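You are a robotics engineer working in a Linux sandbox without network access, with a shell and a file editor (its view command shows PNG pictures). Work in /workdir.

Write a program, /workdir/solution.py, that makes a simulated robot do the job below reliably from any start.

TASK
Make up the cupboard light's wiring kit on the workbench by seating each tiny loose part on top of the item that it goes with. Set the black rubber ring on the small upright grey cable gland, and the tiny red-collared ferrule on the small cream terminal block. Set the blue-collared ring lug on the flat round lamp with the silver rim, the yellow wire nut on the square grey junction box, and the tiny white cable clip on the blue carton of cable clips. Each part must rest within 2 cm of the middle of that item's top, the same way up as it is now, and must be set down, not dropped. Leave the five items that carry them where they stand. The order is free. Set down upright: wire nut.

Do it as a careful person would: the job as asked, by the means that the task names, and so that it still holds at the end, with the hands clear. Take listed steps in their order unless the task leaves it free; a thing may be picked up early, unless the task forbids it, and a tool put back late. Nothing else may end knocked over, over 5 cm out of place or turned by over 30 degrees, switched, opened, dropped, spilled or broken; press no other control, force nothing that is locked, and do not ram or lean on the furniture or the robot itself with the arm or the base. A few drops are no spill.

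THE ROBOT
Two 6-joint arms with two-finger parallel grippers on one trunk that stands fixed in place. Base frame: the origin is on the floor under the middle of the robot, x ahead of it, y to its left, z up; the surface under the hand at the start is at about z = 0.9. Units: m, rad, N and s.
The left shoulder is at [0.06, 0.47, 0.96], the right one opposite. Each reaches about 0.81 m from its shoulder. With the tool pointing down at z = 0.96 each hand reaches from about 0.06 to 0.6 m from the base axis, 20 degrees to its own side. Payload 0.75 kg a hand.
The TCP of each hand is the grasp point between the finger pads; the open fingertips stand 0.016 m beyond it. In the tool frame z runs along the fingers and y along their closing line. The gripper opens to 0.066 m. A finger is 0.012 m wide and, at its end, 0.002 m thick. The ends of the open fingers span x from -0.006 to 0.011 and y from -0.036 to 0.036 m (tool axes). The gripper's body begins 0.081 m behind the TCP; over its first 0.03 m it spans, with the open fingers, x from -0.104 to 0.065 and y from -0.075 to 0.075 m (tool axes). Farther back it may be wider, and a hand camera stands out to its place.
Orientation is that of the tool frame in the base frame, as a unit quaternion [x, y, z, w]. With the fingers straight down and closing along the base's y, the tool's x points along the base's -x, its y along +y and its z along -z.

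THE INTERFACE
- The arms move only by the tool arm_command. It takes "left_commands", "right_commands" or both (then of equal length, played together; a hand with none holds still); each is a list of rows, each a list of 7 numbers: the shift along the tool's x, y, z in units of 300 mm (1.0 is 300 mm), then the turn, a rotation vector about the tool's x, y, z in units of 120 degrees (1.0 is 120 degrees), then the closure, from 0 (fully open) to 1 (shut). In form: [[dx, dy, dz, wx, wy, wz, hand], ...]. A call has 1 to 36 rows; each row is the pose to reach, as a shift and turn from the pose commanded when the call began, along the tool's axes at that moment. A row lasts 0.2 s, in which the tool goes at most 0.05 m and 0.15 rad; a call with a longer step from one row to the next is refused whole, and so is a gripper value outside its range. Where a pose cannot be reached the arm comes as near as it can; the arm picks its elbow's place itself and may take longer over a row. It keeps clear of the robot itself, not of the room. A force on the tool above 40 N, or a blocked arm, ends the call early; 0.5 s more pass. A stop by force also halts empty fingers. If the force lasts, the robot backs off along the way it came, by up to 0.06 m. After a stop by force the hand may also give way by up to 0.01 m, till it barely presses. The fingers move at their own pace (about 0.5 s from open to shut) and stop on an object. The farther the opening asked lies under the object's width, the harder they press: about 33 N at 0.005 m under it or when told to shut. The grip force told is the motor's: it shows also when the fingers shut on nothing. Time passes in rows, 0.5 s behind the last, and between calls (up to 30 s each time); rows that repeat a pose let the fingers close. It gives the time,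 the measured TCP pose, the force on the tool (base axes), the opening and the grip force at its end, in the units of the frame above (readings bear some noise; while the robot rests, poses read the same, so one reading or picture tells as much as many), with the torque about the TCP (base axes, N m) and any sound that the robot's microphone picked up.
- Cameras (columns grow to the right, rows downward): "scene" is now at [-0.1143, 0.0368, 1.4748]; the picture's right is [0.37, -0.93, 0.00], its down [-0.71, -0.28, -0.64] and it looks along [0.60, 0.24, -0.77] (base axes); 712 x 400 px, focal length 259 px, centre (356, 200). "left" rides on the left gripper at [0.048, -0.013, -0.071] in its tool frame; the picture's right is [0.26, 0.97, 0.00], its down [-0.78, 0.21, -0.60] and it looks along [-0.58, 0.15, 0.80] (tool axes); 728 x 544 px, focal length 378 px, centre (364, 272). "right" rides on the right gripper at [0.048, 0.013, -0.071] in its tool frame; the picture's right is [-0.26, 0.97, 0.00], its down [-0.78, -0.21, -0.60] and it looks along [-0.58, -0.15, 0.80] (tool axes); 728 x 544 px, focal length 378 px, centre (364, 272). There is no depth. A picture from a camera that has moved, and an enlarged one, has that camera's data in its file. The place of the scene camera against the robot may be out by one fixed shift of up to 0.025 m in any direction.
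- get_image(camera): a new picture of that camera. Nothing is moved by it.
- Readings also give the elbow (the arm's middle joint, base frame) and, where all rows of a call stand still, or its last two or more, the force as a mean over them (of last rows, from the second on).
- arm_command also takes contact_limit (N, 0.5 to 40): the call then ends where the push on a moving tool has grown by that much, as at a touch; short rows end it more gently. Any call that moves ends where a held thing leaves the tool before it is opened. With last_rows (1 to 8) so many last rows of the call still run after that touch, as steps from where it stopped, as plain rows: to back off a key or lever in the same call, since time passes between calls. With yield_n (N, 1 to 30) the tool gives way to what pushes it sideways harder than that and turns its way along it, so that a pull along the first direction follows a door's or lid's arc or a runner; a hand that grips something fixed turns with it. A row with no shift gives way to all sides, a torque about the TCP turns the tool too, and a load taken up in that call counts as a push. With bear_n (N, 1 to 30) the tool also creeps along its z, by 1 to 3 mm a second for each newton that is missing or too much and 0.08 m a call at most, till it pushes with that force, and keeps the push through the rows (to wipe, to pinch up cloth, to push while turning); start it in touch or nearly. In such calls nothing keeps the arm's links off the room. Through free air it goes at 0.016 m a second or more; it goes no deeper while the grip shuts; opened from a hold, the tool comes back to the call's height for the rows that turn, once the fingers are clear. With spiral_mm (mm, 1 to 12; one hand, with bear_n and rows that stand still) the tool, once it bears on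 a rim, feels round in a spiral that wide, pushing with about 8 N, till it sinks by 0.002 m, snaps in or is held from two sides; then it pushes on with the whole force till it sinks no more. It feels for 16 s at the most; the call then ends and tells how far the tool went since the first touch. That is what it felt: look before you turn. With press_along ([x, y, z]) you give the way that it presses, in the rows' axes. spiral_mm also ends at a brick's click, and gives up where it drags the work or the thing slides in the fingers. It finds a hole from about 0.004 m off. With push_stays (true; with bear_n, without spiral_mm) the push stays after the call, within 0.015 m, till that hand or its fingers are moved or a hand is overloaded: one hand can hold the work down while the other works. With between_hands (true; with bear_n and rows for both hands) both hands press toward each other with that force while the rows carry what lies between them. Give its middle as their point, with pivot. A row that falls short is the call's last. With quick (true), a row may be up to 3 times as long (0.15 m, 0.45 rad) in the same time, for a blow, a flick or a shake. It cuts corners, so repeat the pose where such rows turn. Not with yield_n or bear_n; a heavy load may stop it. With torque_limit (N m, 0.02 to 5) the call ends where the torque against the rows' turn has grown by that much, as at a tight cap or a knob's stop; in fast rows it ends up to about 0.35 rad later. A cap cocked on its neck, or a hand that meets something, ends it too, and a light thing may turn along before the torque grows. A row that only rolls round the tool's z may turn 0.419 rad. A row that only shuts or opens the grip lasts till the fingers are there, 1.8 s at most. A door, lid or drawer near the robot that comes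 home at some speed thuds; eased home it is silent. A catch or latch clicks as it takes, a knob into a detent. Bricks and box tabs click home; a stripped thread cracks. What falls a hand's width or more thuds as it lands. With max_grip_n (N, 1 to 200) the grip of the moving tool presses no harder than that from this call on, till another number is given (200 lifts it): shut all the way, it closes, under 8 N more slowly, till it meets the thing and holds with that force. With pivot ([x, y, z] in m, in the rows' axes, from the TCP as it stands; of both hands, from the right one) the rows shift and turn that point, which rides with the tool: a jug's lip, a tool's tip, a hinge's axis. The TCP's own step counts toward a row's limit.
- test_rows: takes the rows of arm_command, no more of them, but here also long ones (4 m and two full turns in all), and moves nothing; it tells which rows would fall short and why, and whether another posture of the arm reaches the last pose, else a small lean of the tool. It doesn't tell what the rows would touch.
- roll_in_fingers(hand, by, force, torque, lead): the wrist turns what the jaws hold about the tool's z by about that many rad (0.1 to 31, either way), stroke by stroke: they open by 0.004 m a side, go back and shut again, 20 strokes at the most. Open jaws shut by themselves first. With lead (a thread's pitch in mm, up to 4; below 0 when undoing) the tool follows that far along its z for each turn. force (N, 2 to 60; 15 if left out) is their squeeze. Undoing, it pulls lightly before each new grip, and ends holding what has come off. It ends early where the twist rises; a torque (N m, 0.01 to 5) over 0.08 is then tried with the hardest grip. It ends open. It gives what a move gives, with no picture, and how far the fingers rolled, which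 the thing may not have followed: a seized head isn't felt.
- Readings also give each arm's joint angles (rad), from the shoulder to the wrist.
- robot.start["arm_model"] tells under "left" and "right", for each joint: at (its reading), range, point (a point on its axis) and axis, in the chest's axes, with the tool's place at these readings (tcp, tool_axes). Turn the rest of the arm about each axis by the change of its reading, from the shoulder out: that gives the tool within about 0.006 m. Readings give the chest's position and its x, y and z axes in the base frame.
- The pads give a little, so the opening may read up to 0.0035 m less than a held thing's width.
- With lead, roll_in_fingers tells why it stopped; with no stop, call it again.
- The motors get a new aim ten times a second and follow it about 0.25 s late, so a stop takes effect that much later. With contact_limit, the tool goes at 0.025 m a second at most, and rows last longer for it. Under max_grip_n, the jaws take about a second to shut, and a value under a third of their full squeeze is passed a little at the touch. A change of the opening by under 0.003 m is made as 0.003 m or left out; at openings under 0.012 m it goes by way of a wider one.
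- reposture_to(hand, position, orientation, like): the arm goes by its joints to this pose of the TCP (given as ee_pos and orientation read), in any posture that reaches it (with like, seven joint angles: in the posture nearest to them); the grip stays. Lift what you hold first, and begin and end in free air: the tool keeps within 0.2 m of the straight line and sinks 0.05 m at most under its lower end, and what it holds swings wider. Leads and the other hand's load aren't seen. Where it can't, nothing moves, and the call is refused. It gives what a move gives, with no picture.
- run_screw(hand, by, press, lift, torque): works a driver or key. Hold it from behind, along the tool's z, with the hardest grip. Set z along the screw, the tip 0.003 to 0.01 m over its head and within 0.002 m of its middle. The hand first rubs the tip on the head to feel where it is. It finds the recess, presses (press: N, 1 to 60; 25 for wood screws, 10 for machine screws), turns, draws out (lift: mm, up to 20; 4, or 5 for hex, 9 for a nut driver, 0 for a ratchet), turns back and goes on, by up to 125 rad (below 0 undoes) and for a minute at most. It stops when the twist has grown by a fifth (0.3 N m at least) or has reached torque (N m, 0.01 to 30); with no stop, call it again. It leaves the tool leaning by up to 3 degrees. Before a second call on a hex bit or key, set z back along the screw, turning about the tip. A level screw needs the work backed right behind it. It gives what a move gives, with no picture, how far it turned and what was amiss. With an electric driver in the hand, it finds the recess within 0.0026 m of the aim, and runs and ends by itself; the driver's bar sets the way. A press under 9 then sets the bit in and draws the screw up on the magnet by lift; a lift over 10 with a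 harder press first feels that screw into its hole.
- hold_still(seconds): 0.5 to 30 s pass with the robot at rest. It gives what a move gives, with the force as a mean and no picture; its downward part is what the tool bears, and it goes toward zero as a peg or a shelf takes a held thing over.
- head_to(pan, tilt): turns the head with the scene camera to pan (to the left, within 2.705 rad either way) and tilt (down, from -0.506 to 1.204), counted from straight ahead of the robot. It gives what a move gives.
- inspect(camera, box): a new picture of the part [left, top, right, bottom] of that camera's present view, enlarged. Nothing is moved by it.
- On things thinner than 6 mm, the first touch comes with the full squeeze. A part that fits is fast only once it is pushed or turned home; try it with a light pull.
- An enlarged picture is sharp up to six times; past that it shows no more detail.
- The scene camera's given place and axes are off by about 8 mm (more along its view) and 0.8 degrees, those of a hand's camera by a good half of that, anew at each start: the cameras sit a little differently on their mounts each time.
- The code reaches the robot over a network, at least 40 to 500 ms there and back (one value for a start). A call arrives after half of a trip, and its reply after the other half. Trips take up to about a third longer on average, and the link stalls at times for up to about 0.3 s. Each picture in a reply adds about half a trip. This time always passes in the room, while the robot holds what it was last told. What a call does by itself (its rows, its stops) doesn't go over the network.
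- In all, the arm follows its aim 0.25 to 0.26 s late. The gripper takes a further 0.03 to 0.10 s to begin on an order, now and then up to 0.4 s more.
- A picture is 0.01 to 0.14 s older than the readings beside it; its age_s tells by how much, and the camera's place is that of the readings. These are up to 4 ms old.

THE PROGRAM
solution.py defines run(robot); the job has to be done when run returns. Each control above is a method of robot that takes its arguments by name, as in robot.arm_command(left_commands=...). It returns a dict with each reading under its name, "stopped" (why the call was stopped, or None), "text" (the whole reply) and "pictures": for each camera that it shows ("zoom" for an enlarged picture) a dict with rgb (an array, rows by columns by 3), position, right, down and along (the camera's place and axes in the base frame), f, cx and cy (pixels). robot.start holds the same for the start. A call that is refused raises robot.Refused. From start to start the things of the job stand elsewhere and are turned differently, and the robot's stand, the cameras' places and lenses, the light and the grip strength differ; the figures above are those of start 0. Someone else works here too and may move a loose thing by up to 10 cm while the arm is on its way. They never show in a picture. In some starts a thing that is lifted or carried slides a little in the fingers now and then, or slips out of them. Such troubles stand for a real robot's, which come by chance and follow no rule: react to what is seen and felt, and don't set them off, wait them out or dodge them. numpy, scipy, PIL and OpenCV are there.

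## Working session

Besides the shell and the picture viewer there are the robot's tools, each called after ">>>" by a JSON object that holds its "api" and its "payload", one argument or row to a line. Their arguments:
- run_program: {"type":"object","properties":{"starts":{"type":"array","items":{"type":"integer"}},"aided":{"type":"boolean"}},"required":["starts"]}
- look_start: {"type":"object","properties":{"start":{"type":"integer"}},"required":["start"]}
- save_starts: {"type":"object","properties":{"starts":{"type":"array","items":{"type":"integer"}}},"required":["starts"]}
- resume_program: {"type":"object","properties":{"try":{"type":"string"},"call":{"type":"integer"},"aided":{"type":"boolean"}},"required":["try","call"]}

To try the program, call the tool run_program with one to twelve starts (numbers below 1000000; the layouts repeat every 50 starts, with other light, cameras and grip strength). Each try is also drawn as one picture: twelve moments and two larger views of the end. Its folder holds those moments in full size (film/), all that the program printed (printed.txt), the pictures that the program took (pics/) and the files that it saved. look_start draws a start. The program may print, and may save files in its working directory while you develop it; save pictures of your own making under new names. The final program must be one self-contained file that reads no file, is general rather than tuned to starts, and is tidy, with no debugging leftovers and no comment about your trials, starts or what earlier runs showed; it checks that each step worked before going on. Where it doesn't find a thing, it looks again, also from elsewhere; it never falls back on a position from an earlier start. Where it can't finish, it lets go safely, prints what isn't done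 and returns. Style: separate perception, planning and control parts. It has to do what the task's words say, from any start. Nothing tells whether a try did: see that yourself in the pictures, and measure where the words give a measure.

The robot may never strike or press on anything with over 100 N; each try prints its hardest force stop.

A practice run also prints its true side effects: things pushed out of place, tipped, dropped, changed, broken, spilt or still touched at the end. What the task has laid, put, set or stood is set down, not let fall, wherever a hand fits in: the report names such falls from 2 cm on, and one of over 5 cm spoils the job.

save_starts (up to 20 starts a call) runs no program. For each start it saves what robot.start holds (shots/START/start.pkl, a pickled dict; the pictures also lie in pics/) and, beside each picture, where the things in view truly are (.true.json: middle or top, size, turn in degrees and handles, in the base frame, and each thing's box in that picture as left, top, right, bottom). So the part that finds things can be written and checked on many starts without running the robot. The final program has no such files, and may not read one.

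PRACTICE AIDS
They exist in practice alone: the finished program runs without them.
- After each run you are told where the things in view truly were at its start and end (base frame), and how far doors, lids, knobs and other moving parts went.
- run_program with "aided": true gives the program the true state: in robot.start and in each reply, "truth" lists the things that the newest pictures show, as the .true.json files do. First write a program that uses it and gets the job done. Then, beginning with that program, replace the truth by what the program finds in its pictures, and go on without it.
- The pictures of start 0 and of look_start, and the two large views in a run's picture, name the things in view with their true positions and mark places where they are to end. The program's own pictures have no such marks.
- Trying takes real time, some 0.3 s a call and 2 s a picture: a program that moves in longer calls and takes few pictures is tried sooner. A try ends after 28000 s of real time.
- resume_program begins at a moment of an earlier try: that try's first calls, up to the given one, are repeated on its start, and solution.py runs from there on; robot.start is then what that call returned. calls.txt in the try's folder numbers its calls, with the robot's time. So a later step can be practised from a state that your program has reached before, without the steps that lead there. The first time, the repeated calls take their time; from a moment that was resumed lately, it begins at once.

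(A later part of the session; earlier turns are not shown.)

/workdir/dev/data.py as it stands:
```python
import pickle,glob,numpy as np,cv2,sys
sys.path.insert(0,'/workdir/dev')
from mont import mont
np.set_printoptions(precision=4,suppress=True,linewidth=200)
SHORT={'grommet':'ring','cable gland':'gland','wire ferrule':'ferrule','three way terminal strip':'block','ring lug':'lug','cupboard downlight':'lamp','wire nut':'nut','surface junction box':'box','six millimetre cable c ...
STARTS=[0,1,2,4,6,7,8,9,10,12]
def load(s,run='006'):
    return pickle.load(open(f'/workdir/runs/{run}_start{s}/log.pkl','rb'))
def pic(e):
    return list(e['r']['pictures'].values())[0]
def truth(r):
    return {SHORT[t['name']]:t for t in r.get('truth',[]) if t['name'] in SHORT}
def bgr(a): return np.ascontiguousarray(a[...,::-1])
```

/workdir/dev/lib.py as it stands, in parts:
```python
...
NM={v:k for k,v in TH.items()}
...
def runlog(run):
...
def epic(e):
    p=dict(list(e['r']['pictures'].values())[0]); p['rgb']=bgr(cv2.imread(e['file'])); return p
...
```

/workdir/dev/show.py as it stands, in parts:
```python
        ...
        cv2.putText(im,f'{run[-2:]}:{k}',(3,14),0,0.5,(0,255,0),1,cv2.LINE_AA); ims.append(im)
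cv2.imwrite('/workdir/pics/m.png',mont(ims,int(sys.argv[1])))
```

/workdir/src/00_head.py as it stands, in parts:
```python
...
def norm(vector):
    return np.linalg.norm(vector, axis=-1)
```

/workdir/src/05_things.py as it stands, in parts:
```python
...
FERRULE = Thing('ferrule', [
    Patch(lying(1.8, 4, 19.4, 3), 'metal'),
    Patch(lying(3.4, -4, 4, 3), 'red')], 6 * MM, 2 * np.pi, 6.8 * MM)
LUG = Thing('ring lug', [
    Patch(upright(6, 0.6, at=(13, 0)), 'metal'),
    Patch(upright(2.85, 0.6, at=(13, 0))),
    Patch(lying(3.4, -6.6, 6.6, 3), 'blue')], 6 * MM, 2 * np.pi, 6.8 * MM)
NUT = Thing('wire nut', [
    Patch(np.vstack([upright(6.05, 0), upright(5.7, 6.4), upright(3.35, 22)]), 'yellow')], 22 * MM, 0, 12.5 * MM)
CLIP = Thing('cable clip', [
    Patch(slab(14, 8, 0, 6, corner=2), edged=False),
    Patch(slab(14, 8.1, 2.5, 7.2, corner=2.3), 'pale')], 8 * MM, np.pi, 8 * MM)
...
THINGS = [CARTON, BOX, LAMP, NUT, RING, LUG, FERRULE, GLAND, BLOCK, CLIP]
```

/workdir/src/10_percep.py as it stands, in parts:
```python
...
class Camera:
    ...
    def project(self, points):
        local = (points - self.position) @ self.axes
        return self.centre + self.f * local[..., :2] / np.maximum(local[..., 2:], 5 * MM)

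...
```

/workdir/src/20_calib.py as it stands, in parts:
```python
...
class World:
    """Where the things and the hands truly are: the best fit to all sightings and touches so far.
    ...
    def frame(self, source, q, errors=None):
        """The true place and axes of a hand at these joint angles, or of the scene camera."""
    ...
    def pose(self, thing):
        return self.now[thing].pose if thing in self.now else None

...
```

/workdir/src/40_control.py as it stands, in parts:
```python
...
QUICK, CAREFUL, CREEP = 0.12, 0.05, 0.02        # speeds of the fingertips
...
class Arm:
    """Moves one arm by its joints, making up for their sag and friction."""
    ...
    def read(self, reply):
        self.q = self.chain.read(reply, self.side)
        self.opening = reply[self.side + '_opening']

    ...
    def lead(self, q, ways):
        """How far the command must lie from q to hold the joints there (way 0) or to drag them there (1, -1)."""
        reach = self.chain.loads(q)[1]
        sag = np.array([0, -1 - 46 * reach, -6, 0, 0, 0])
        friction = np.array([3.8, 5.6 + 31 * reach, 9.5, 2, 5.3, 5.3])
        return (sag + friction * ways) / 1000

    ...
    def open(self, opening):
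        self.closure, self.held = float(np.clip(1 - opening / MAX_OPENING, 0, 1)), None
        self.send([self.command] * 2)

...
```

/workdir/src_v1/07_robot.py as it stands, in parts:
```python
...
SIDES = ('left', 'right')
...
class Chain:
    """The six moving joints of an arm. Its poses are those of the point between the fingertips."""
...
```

```bash
cd /workdir && cat > dev/t11.py <<'EOF'
# rise caused by relax
from lib import *
import os
np.set_printoptions(precision=1, suppress=True, linewidth=200)
rows=[]
for d in sorted(glob.glob('/workdir/runs/'+sys.argv[1])):
    D=pickle.load(open(d+'/log.pkl','rb')); ch={h:Chain(D['start'],h) for h in SIDES}; L=D['log']
    for i,e in enumerate(L[:-2]):
        if e['name']=='follow' and e['speed']==CREEP and L[i+1]['name']=='arm_command' and L[i+2]['name']=='get_image':
            c=ch[e['side']]; q1=c.read(L[i+1]['r'],e['side']); a=Arm.__new__(Arm); a.chain=c
            jump=e['q']+a.lead(e['q'],np.zeros(6))-e['c']
            rows.append((os.path.basename(d),e['call'],(c.pose(q1)[0]-c.pose(e['q'])[0])*1000,(q1-e['q'])*1000,jump*1000,e['q'][2],L[i-1]['r'][e['side']+'_contact_force'][2]))
dz=np.array([r[2][2] for r in rows]); print(len(rows),np.percentile(dz,[5,25,50,75,90,95,99]))
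for r in sorted(rows,key=lambda r:-r[2][2])[:14]: print(*r[:5],'%.2f'%r[5],r[6])
print()
for r in rows[::14]: print(*r[:5],'%.2f'%r[5],r[6])
EOF
cd dev && python t11.py '01[01]_*'
```

```text
153 [-0.1  0.1  0.2  0.4  0.9  1.2  2.1]
011_start18 75 [ 1.2 -1.5  7.1] [  0.2  -1.4 -21.1   0.6  13.5  -1.1] [ -3.9 -27.6 -19.2  -5.4  11.1  -1.2] 0.95 19.5
010_start3 127 [1.  0.3 2.2] [-1.2  0.7 -8.8 -0.2  7.7 -2.2] [  5.6 -25.8 -20.6  -4.1  12.9   8.5] 1.40 18.4
011_start13 111 [ 0.3 -0.4  2. ] [-0.2 -0.3 -6.5 -2.2  8.   2.7] [  3.8 -27.8 -19.4  -1.8  15.   -5. ] 1.05 17.5
011_start13 174 [0.4 0.2 1.8] [ 0.3 -2.5 -1.8 -2.4  1.  -0.2] [ -4.5 -21.6 -27.4  -3.1  25.3   5.2] 1.11 16.2
010_start3 41 [-0.   0.1  1.6] [ 0.2  0.5 -6.2 -1.   7.8  0.2] [ -6.9 -32.8 -10.7   2.2  10.6  -9. ] 1.04 20.9
011_start13 157 [0.2 0.  1.6] [ 0.5  0.  -5.4 -1.8  6.   0.5] [ -7.4 -27.9 -18.5  -1.   19.5  -5.2] 1.09 16.7
011_start15 173 [-0.2  0.1  1.5] [ 0.1 -1.6 -2.3 -0.   4.4  0.6] [ -4.5 -28.1 -17.5   2.   13.8  -2.8] 1.14 18.3
011_start19 73 [-0.3  0.4  1.2] [ 0.1  0.3 -4.5 -0.5  7.5  4.4] [  3.7 -28.5 -17.   -1.2  12.7  -3.4] 1.03 19.3
011_start18 45 [-0.3 -0.1  1.2] [-0.2 -1.  -2.5  2.7  3.8 -0.9] [ -5.6 -33.   -7.9  -6.7  -0.3  -1.7] 1.01 11.0
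010_start4 109 [-0.3 -0.5  1.2] [-0.7 -1.4 -2.2  1.6  5.9 -0.5] [  6.3 -28.4 -17.1  -3.7  10.6   6.4] 1.19 16.8
010_start7 40 [-0.5 -1.1  1.1] [-0.2 -0.2 -5.3  0.9 12.2 -0.7] [  4.3 -30.5 -12.4  -2.    0.    7.9] 0.95 14.9
011_start11 180 [0.  0.1 1. ] [-0.3 -1.3 -1.3  0.3  1.8 -0.3] [  2.  -30.6 -12.5   5.2   8.1   4.9] 1.42 21.1
011_start17 168 [-0.1  0.2  1. ] [-0.5 -1.6 -1.3 -0.   2.4 -0.3] [  5.3 -23.5 -19.2  -2.9  17.5   7.2] 1.67 22.0
010_start10 168 [-0.6  0.2  0.9] [ 0.6 -1.1 -1.8  0.9  4.9  0.3] [ -5.7 -26.4 -17.4  -3.1   8.2  -5.7] 1.75 19.1

010_start1 28 [0.  0.2 0.1] [-0.4 -1.7  2.9  0.4 -2.1 -1.4] [ -3.2 -30.5 -15.2  -5.9  14.5  -4.8] 0.88 20.0
010_start10 39 [-0.1 -0.  -0. ] [ 0.2 -0.2  0.4  0.  -0.2  0.2] [  3.6 -31.1 -13.3   2.   14.3   7.2] 1.08 19.5
010_start3 74 [-0.1 -0.   0.1] [ 0.6 -1.   1.3 -1.  -1.3 -1. ] [ -5.4 -26.2 -20.7   0.3  22.   -3. ] 1.32 21.6
010_start4 126 [-0.2 -0.2  0.1] [ 0.3 -0.2  0.  -0.7  1.5 -1.9] [ -1.4 -29.1 -14.9   3.9  18.1  -8.9] 1.79 16.2
010_start9 28 [-0.5  0.  -0. ] [ 1.   0.2 -0.7 -1.3  2.5  2.5] [ -4.7 -28.4 -16.4  -1.5  17.2   4.4] 1.74 20.6
011_start11 65 [-0.1 -0.1 -0. ] [ 1.4  0.2 -0.8 -6.1  1.   6.9] [ -1.9 -28.9 -15.1  -3.   13.4  -0.5] 1.87 15.5
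011_start13 111 [ 0.3 -0.4  2. ] [-0.2 -0.3 -6.5 -2.2  8.   2.7] [  3.8 -27.8 -19.4  -1.8  15.   -5. ] 1.05 17.5
011_start14 157 [-0.3  0.2 -0.1] [-1.   1.1 -1.2  2.2  3.1 -1.3] [ -3.  -27.9 -17.5  -3.7  23.9   4.2] 1.54 20.3
011_start16 38 [0.8 0.6 0.1] [-0.6 -0.9  2.7  0.4 -7.7  0.6] [  6.5 -31.5 -12.7   0.5   9.3  -0. ] 0.93 9.5
011_start17 108 [-0.3 -0.4  0.7] [ 0.1 -0.6 -1.8 -0.2  5.  -0. ] [  6.3 -30.4 -12.8   0.4   4.1   6.3] 1.23 12.1
011_start18 175 [-0.1 -0.4  0.6] [ 0.9 -0.1 -2.  -0.1  2.2  1.8] [ -3.1 -25.6 -21.   -1.3  22.5  -2.5] 1.62 18.4
```

```bash
cd /workdir && cat > dev/inhand.py <<'EOF'
"""Position of the held part (truth) in the hand's read frame over time: shows slides."""
import sys, glob, pickle, numpy as np
from scipy.spatial.transform import Rotation as R
np.set_printoptions(precision=1, suppress=True, linewidth=200)
for d in sorted(glob.glob('/workdir/runs/'+sys.argv[1])):
    L=pickle.load(open(d+'/log.pkl','rb'))
    s=[]; ref={}
    for e in L['log']:
        if e['name']!='arm_command': continue
        r=e['r']
        for side in ('left','right'):
            if r[side+'_finger_force']<2: ref.pop(side,None); continue
            p=np.array(r[side+'_ee_pos']); A=R.from_quat(r[side+'_orientation']).as_matrix()
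            for n,t in r['truth'].items():
                if n in('ring','ferrule','lug','nut','clip') and np.linalg.norm(np.array(t['centre'])-p)<0.03:
                    v=(np.array(t['centre'])-p)@A*1000; yaw=t['yaw']-np.degrees(np.arctan2(A[1,1],A[0,1]))
                    o=ref.setdefault(side,[v,yaw,r[side+'_opening'],0,n])
                    dd=v-o[0]; dy=(yaw-o[1]+180)%360-180
                    if abs(dd).max()>float(sys.argv[2]) or t['tilt']>3 or abs(dy)>4 or abs(r[side+'_opening']-o[2])>0.0005:
                        s.append('%s@%d d%s yaw%.0f tilt%g op%.1f'%(n,e['call'],dd,dy,t['tilt'],(r[side+'_opening']-o[2])*1000))
    print(d.split('/')[-1],'; '.join(s[:4]))
EOF
python dev/inhand.py '0[01][0189]_*' 3.0 2>&1 | cut -c1-260
```

```text
008_start0 
008_start10 
008_start12 
008_start2 
009_start0 
009_start10 ferrule@34 d[-3.9 -1.9 -0. ] yaw0 tilt1 op0.0; ferrule@35 d[-3.8 -1.8 -0.2] yaw1 tilt1 op0.0; ferrule@36 d[-3.8 -1.  -0.2] yaw0 tilt0 op0.0; ferrule@37 d[-3.8 -0.8 -0.3] yaw0 tilt0 op0.0
009_start12 
009_start2 lug@98 d[-2.1  4.7  0.8] yaw1 tilt0 op0.0; lug@99 d[-2.5  5.   0.5] yaw1 tilt0 op0.0; lug@100 d[-2.   4.6  0.6] yaw1 tilt0 op-0.4; lug@101 d[-1.5  5.2  0.3] yaw1 tilt0 op0.0
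009_start6 ring@62 d[-2.8 -5.2  1.4] yaw2 tilt0 op0.0; ring@64 d[-3.2 -6.1  1.4] yaw2 tilt0 op0.0; ring@65 d[-3.5 -5.4  1.6] yaw1 tilt1 op0.0; ring@66 d[-2.7 -6.1  1.3] yaw1 tilt0 op0.0
009_start8 lug@97 d[-19.2   6.2  -1.3] yaw-1 tilt3 op0.0; lug@99 d[-19.3   5.9  -1. ] yaw-2 tilt3 op0.0; lug@100 d[-19.3   5.7  -1.8] yaw-2 tilt3 op0.0; lug@101 d[-19.6   6.   -1.4] yaw-2 tilt2 op0.0
010_start1 lug@107 d[12.4  5.2 -2.5] yaw2 tilt1 op0.0; lug@109 d[12.8  4.8 -2.6] yaw2 tilt1 op0.0; lug@110 d[12.5  4.6 -2.9] yaw2 tilt1 op0.0; lug@111 d[12.5  5.1 -2.6] yaw2 tilt1 op0.0
010_start10 ferrule@34 d[-4.1 -1.4  0.2] yaw-0 tilt1 op0.0; ferrule@36 d[-3.2 -1.2 -0.5] yaw-0 tilt0 op0.0; ferrule@37 d[-3.4 -1.5  0.2] yaw-0 tilt0 op0.0; ferrule@38 d[-3.3 -0.8 -0.1] yaw-0 tilt0 op0.0
010_start3 lug@122 d[ 0.3  4.8 -1.2] yaw0 tilt2 op0.0; lug@124 d[ 0.1  4.3 -1.7] yaw-0 tilt2 op0.0; lug@125 d[ 0.4  3.8 -1.1] yaw0 tilt2 op0.0; lug@126 d[ 0.5  5.1 -1.7] yaw-0 tilt0 op0.3
010_start4 ferrule@35 d[ 6.1 -4.   0. ] yaw-0 tilt1 op0.0; ferrule@37 d[ 6.  -3.4  0.3] yaw-0 tilt1 op0.0; ferrule@38 d[ 5.9 -3.4  0.3] yaw-0 tilt1 op0.0; ferrule@39 d[ 5.9 -4.1  0.2] yaw-1 tilt0 op0.0
010_start7 ferrule@38 d[ 3.1 -1.   0.1] yaw-0 tilt1 op0.0; clip@160 d[-0.3 -0.3  0.1] yaw0 tilt0 op-18.8; clip@162 d[-0.1  0.3  0.1] yaw0 tilt0 op-18.8; clip@163 d[-1.1  1.5  0.1] yaw1 tilt1 op-18.8
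010_start9 lug@112 d[3.3 0.9 0.7] yaw-0 tilt1 op0.0; lug@114 d[ 3.6  0.4 -0.1] yaw-0 tilt1 op0.0; lug@115 d[3.5 1.1 0.4] yaw-0 tilt1 op0.0; lug@117 d[ 3.7  0.6 -0.5] yaw0 tilt0 op0.0
011_start11 
011_start13 
011_start14 ferrule@36 d[ 3.4 -1.8 -0.6] yaw1 tilt1 op0.0; ferrule@37 d[ 3.5 -1.7 -1. ] yaw1 tilt0 op0.0; ferrule@38 d[ 3.8 -1.4 -0.7] yaw1 tilt1 op0.0; ferrule@39 d[ 4.  -1.2 -1.6] yaw-0 tilt0 op0.0
011_start15 ferrule@45 d[-0.4  3.5  0.7] yaw1 tilt1 op0.0; ferrule@48 d[-0.3  3.4  0.9] yaw0 tilt0 op0.0
011_start16 
011_start17 lug@100 d[-0.6  0.5  0.4] yaw1 tilt0 op-18.8; lug@102 d[-0.5  1.   0.3] yaw1 tilt0 op-18.8; lug@103 d[-2.2 -0.5  1.1] yaw1 tilt1 op-18.8; lug@105 d[-1.9 -0.   0.4] yaw1 tilt0 op-18.8
011_start18 ferrule@37 d[1.3 3.5 3.3] yaw1 tilt1 op0.0; ferrule@39 d[0.1 3.4 2.9] yaw1 tilt2 op0.0; ferrule@40 d[0.6 3.6 2.8] yaw1 tilt1 op0.0; ferrule@41 d[0.7 4.8 2.8] yaw1 tilt1 op0.0
011_start19 ferrule@35 d[-3.1 -0.7 -0.8] yaw-0 tilt1 op0.0; ferrule@39 d[-3.2 -0.4  0.1] yaw-0 tilt1 op0.0; ferrule@41 d[-3.  -0.5 -0.9] yaw-0 tilt1 op0.0
```

```bash
cd /workdir && cat > dev/inhand.py <<'EOF'
"""Position of the held part (truth) in the hand's calibrated frame over time: shows slides."""
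from lib import *
np.set_printoptions(precision=1, suppress=True, linewidth=200)
for d in sorted(glob.glob('/workdir/runs/'+sys.argv[1])):
    D=pickle.load(open(d+'/log.pkl','rb'))
    W=World({h:Chain(D['start'],h) for h in SIDES}); W.errors=[e for e in D['log'] if 'errors' in e][-1]['errors']
    s={}; ref={}
    for e in D['log']:
        if e['name']!='arm_command': continue
        r=e['r']
        for side in ('left','right'):
            if r[side+'_finger_force']<5 or r[side+'_opening']>0.023: ref.pop(side,None); continue
            p,A=W.frame(side,W.chains[side].read(r,side))
            for n,t in r['truth'].items():
                if n in('ring','ferrule','lug','nut','clip') and np.linalg.norm(np.array(t['centre'])-p)<0.03:
                    v=(np.array(t['centre'])-p)@A*1000; yaw=t['yaw']-np.degrees(np.arctan2(A[1,1],A[0,1]))
                    o=ref.setdefault(side,[v,yaw,r[side+'_opening'],0,n])
                    dd=v-o[0]; dy=(yaw-o[1]+180)%360-180
                    if abs(dd).max()>float(sys.argv[2]) or t['tilt']>3 or abs(dy)>4 or abs(r[side+'_opening']-o[2])>0.0006:
                        s.setdefault(n,'%s@%d d%s yaw%.0f tilt%g op%.1f'%(n,e['call'],dd,dy,t['tilt'],(r[side+'_opening']-o[2])*1000))
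    if s: print(d.split('/')[-1],'; '.join(s.values()))
EOF
cd dev; python inhand.py '0[01][019]_*' 2.5 2>&1 | cut -c1-260
```

```text
009_start10 ferrule@34 d[-4.7  2.6  0.2] yaw-0 tilt1 op0.0; clip@180 d[ 2.7 -0.3  0. ] yaw-0 tilt0 op0.0
009_start2 ferrule@45 d[-0.2  0.9 -2.5] yaw1 tilt0 op0.0; clip@197 d[4.1 1.8 0.2] yaw0 tilt1 op0.0
009_start8 ring@67 d[-0.8 -2.8 -1. ] yaw-1 tilt0 op0.0; lug@97 d[ 7.7 13.  -4.1] yaw0 tilt3 op0.0; clip@155 d[ 1.9 -3.4 -1.3] yaw-0 tilt0 op0.0
010_start1 lug@107 d[ 0.1 -7.2 -0.7] yaw0 tilt1 op0.0; nut@148 d[-5.4  2.9 -0.2] yaw0 tilt1 op0.0; clip@177 d[0.2 2.5 0.2] yaw0 tilt1 op0.0
010_start10 ferrule@34 d[-4.   2.9  0.3] yaw-0 tilt1 op0.0; ring@103 d[-0.9 -2.7  1. ] yaw-1 tilt1 op0.0; lug@140 d[-0.5 -0.3 -3. ] yaw1 tilt0 op0.0; clip@191 d[ 3.  -0.5 -0.1] yaw1 tilt1 op0.0
010_start3 lug@122 d[ 3.1 -0.8 -0.4] yaw-0 tilt2 op0.0; clip@181 d[ 0.1 -2.6  0.5] yaw-0 tilt2 op0.0
010_start4 ferrule@35 d[ 4.2  2.4 -0.1] yaw-1 tilt1 op0.0; clip@162 d[4.6 0.3 0.7] yaw-0 tilt1 op0.0
010_start7 ring@72 d[ 0.5  4.4 -0.1] yaw0 tilt0 op0.0; nut@133 d[-1.2  2.9  0.4] yaw0 tilt0 op0.0; clip@163 d[ 0.1  3.  -0.2] yaw0 tilt1 op0.0
010_start9 clip@171 d[ 2.9  0.2 -1. ] yaw-0 tilt0 op-0.3
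011_start15 ferrule@42 d[-3.9 -1.3  1.1] yaw-1 tilt1 op0.0
011_start16 clip@164 d[1.2 3.1 0.9] yaw0 tilt1 op0.0
011_start17 ring@67 d[2.6 0.2 0. ] yaw-0 tilt0 op0.0; lug@106 d[ 1.3  3.2 -0.1] yaw-0 tilt0 op0.0
011_start18 ferrule@37 d[-3.9  1.5  2.6] yaw0 tilt1 op0.0; lug@107 d[ 3.3  0.9 -1.7] yaw-0 tilt1 op0.0
011_start19 clip@175 d[ 4.3 -1.3  1.7] yaw-0 tilt1 op0.0
```

```bash
cd /workdir && cat > dev/t12.py <<'EOF'
# slides: colour centroid of the held part in the hand's pictures
from lib import *
np.set_printoptions(precision=1, suppress=True, linewidth=200)
BY={t.name:t for t in THINGS}
for d in sorted(glob.glob('/workdir/runs/'+sys.argv[1])):
    D=runlog(d.split('/')[-1]); out=[]; prev=None
    for k,e in sorted(D['pics'].items()):
        if not e.get('held'): prev=None; continue
        th=BY[e['held']]
        if th is CLIP: continue
        m=Camera(**e['mounts'][e['kw']['camera']]); rgb=epic(e)['rgb']
        if prev is None: 
            c=m.project(e['load']); lo=np.maximum(c.min(0)-25,0).astype(int); hi=(c.max(0)+25).astype(int)
        f=rgb[lo[1]:hi[1],lo[0]:hi[0]].astype(float)+8; r,g,b=f[...,0],f[...,1],f[...,2]
        if th is FERRULE: w=(r/g>2.2)&(r>50)
        elif th is LUG: w=(b/r>1.6)&(b>50)
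        elif th is NUT: w=(g/b>2.6)&(r/g<1.5)&(g>70)
        else: continue
        if w.sum()<20: continue
        ys,xs=np.nonzero(w); p=np.array([xs.mean(),ys.mean()])*0.1/m.f*1000
        if prev is not None: out.append('%s %s'%(NM[th],p-prev)) if norm(p-prev)>0.8 else None
        else: prev=p
    print(d.split('/')[-1],'; '.join(out))
EOF
cd dev; python t12.py '01[01]_*'; grep -h "survey seen" ../runs/01[01]_*/debug.txt | grep -v '\[\]' | sed 's/.*seen//'
```

```text
010_start1 ferrule [-1.3 -0.4]; lug [0.8 0.6]; nut [-0.2  1. ]
010_start10 ferrule [ 1.5 -0.1]; ferrule [1.4 0.1]; ferrule [ 2.  -1.7]; ferrule [2.3 1.3]; lug [-0.4 -3.6]; lug [-0.5 -3.1]; nut [-0.9 -1.6]
010_start3 ferrule [ 0.2 -1.5]; ferrule [-0.  -0.8]; lug [-1.4 -3. ]; lug [-1.5 -2.6]; nut [-0.2  1.9]
010_start4 ferrule [0.1 1. ]; ferrule [0.1 1.1]; lug [-2.2 -0.7]; lug [-2.5  0.1]; nut [0.1 1.3]; nut [-0.1  2. ]
010_start7 ferrule [1.  1.8]; ferrule [2.8 5.7]; lug [-0.2  3.1]; nut [0.3 1.3]
010_start9 nut [-0.2  6.6]
011_start11 ferrule [1.5 0. ]; ferrule [1.8 2.2]; lug [ 0.6 -1.8]; lug [1.3 0.5]; nut [0.6 7. ]
011_start13 ferrule [0.4 1. ]; lug [0.6 1.9]; lug [0.6 2.1]; nut [1.  3.8]
011_start14 lug [-1.  -0.4]; lug [0.5 1.1]; nut [-0.5  1.2]; nut [-0.1 -1. ]
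011_start15 ferrule [2.1 1.7]; ferrule [1.8 0.1]; nut [-0.1  1. ]
011_start16 lug [-2.5  4.3]; lug [-3.  3.]; nut [ 0.5 -3.3]; nut [1.1 1.8]
011_start17 lug [ 0.4 -4. ]; nut [0.5 1.5]; nut [-1.3 -1.2]
011_start18 ferrule [1.8 1.5]; lug [-1.  -1.1]; nut [-0.5  1.2]
011_start19 ferrule [-1.1  0.2]; ferrule [-0.7  2.2]; lug [0.3 1. ]; nut [0.  1.1]; nut [-1.5 -2.3]
 ['carton of clips', 'ferrule', 'wire nut', 'rubber ring', 'junction box', 'ring lug', 'lamp']
 ['carton of clips', 'ferrule', 'wire nut', 'rubber ring', 'junction box', 'ring lug', 'lamp']
 ['carton of clips', 'terminal block', 'wire nut', 'rubber ring', 'cable gland', 'junction box', 'ring lug', 'lamp', 'cable clip']
 ['carton of clips', 'ferrule', 'wire nut', 'rubber ring', 'junction box', 'ring lug', 'lamp']
 ['carton of clips', 'ferrule', 'wire nut', 'rubber ring', 'junction box', 'ring lug', 'lamp']
 ['carton of clips', 'ferrule', 'wire nut', 'rubber ring', 'junction box', 'ring lug', 'lamp']
 ['carton of clips', 'ferrule', 'wire nut', 'rubber ring', 'junction box', 'ring lug', 'lamp']
 ['carton of clips', 'ferrule', 'wire nut', 'rubber ring', 'junction box', 'ring lug', 'lamp']
 ['carton of clips', 'ferrule', 'wire nut', 'rubber ring', 'junction box', 'ring lug', 'lamp']
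 ['carton of clips', 'ferrule', 'wire nut', 'rubber ring', 'junction box', 'ring lug', 'lamp']
 ['carton of clips', 'ferrule', 'wire nut', 'rubber ring', 'junction box', 'ring lug', 'lamp']
 ['carton of clips', 'ferrule', 'wire nut', 'rubber ring', 'junction box', 'ring lug', 'lamp']
 ['carton of clips', 'ferrule', 'wire nut', 'rubber ring', 'junction box', 'ring lug', 'lamp']
 ['carton of clips', 'ferrule', 'wire nut', 'rubber ring', 'junction box', 'ring lug', 'lamp']
 ['carton of clips', 'ferrule', 'wire nut', 'rubber ring', 'junction box', 'ring lug', 'lamp']
```

```bash
cd /workdir && cat > dev/t13.py <<'EOF'
# pairs: held part just after the grip | at the touch on the carrier
from lib import *
rows=[]
for d in sorted(glob.glob('/workdir/runs/'+sys.argv[1])):
    D=runlog(d.split('/')[-1]); groups=[]; prev=None
    for k,e in sorted(D['pics'].items()):
        if not e.get('held'): prev=None; continue
        if prev is None: groups.append([])
        groups[-1].append(e); prev=e
    ims=[]
    for g in groups[-5:]:
        m=Camera(**g[0]['mounts'][g[0]['kw']['camera']]); c=m.project(g[0]['load']).mean(0).astype(int)
        for e in (g[0],g[-1]):
            im=cv2.imread(e['file'])[c[1]-60:c[1]+60,c[0]-60:c[0]+60].copy()
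            cv2.drawMarker(im,(60,60),(0,255,0),cv2.MARKER_CROSS,8); ims.append(im)
    cv2.putText(ims[0],d.split('start')[-1],(2,12),0,0.45,(0,255,0),1)
    ims+=[np.zeros((120,120,3),np.uint8)]*(10-len(ims))
    rows.append(np.hstack(ims))
cv2.imwrite('/workdir/pics/m.png',np.vstack(rows))
EOF
cd dev; python t13.py '011_*'
```

```text
(no output)
```

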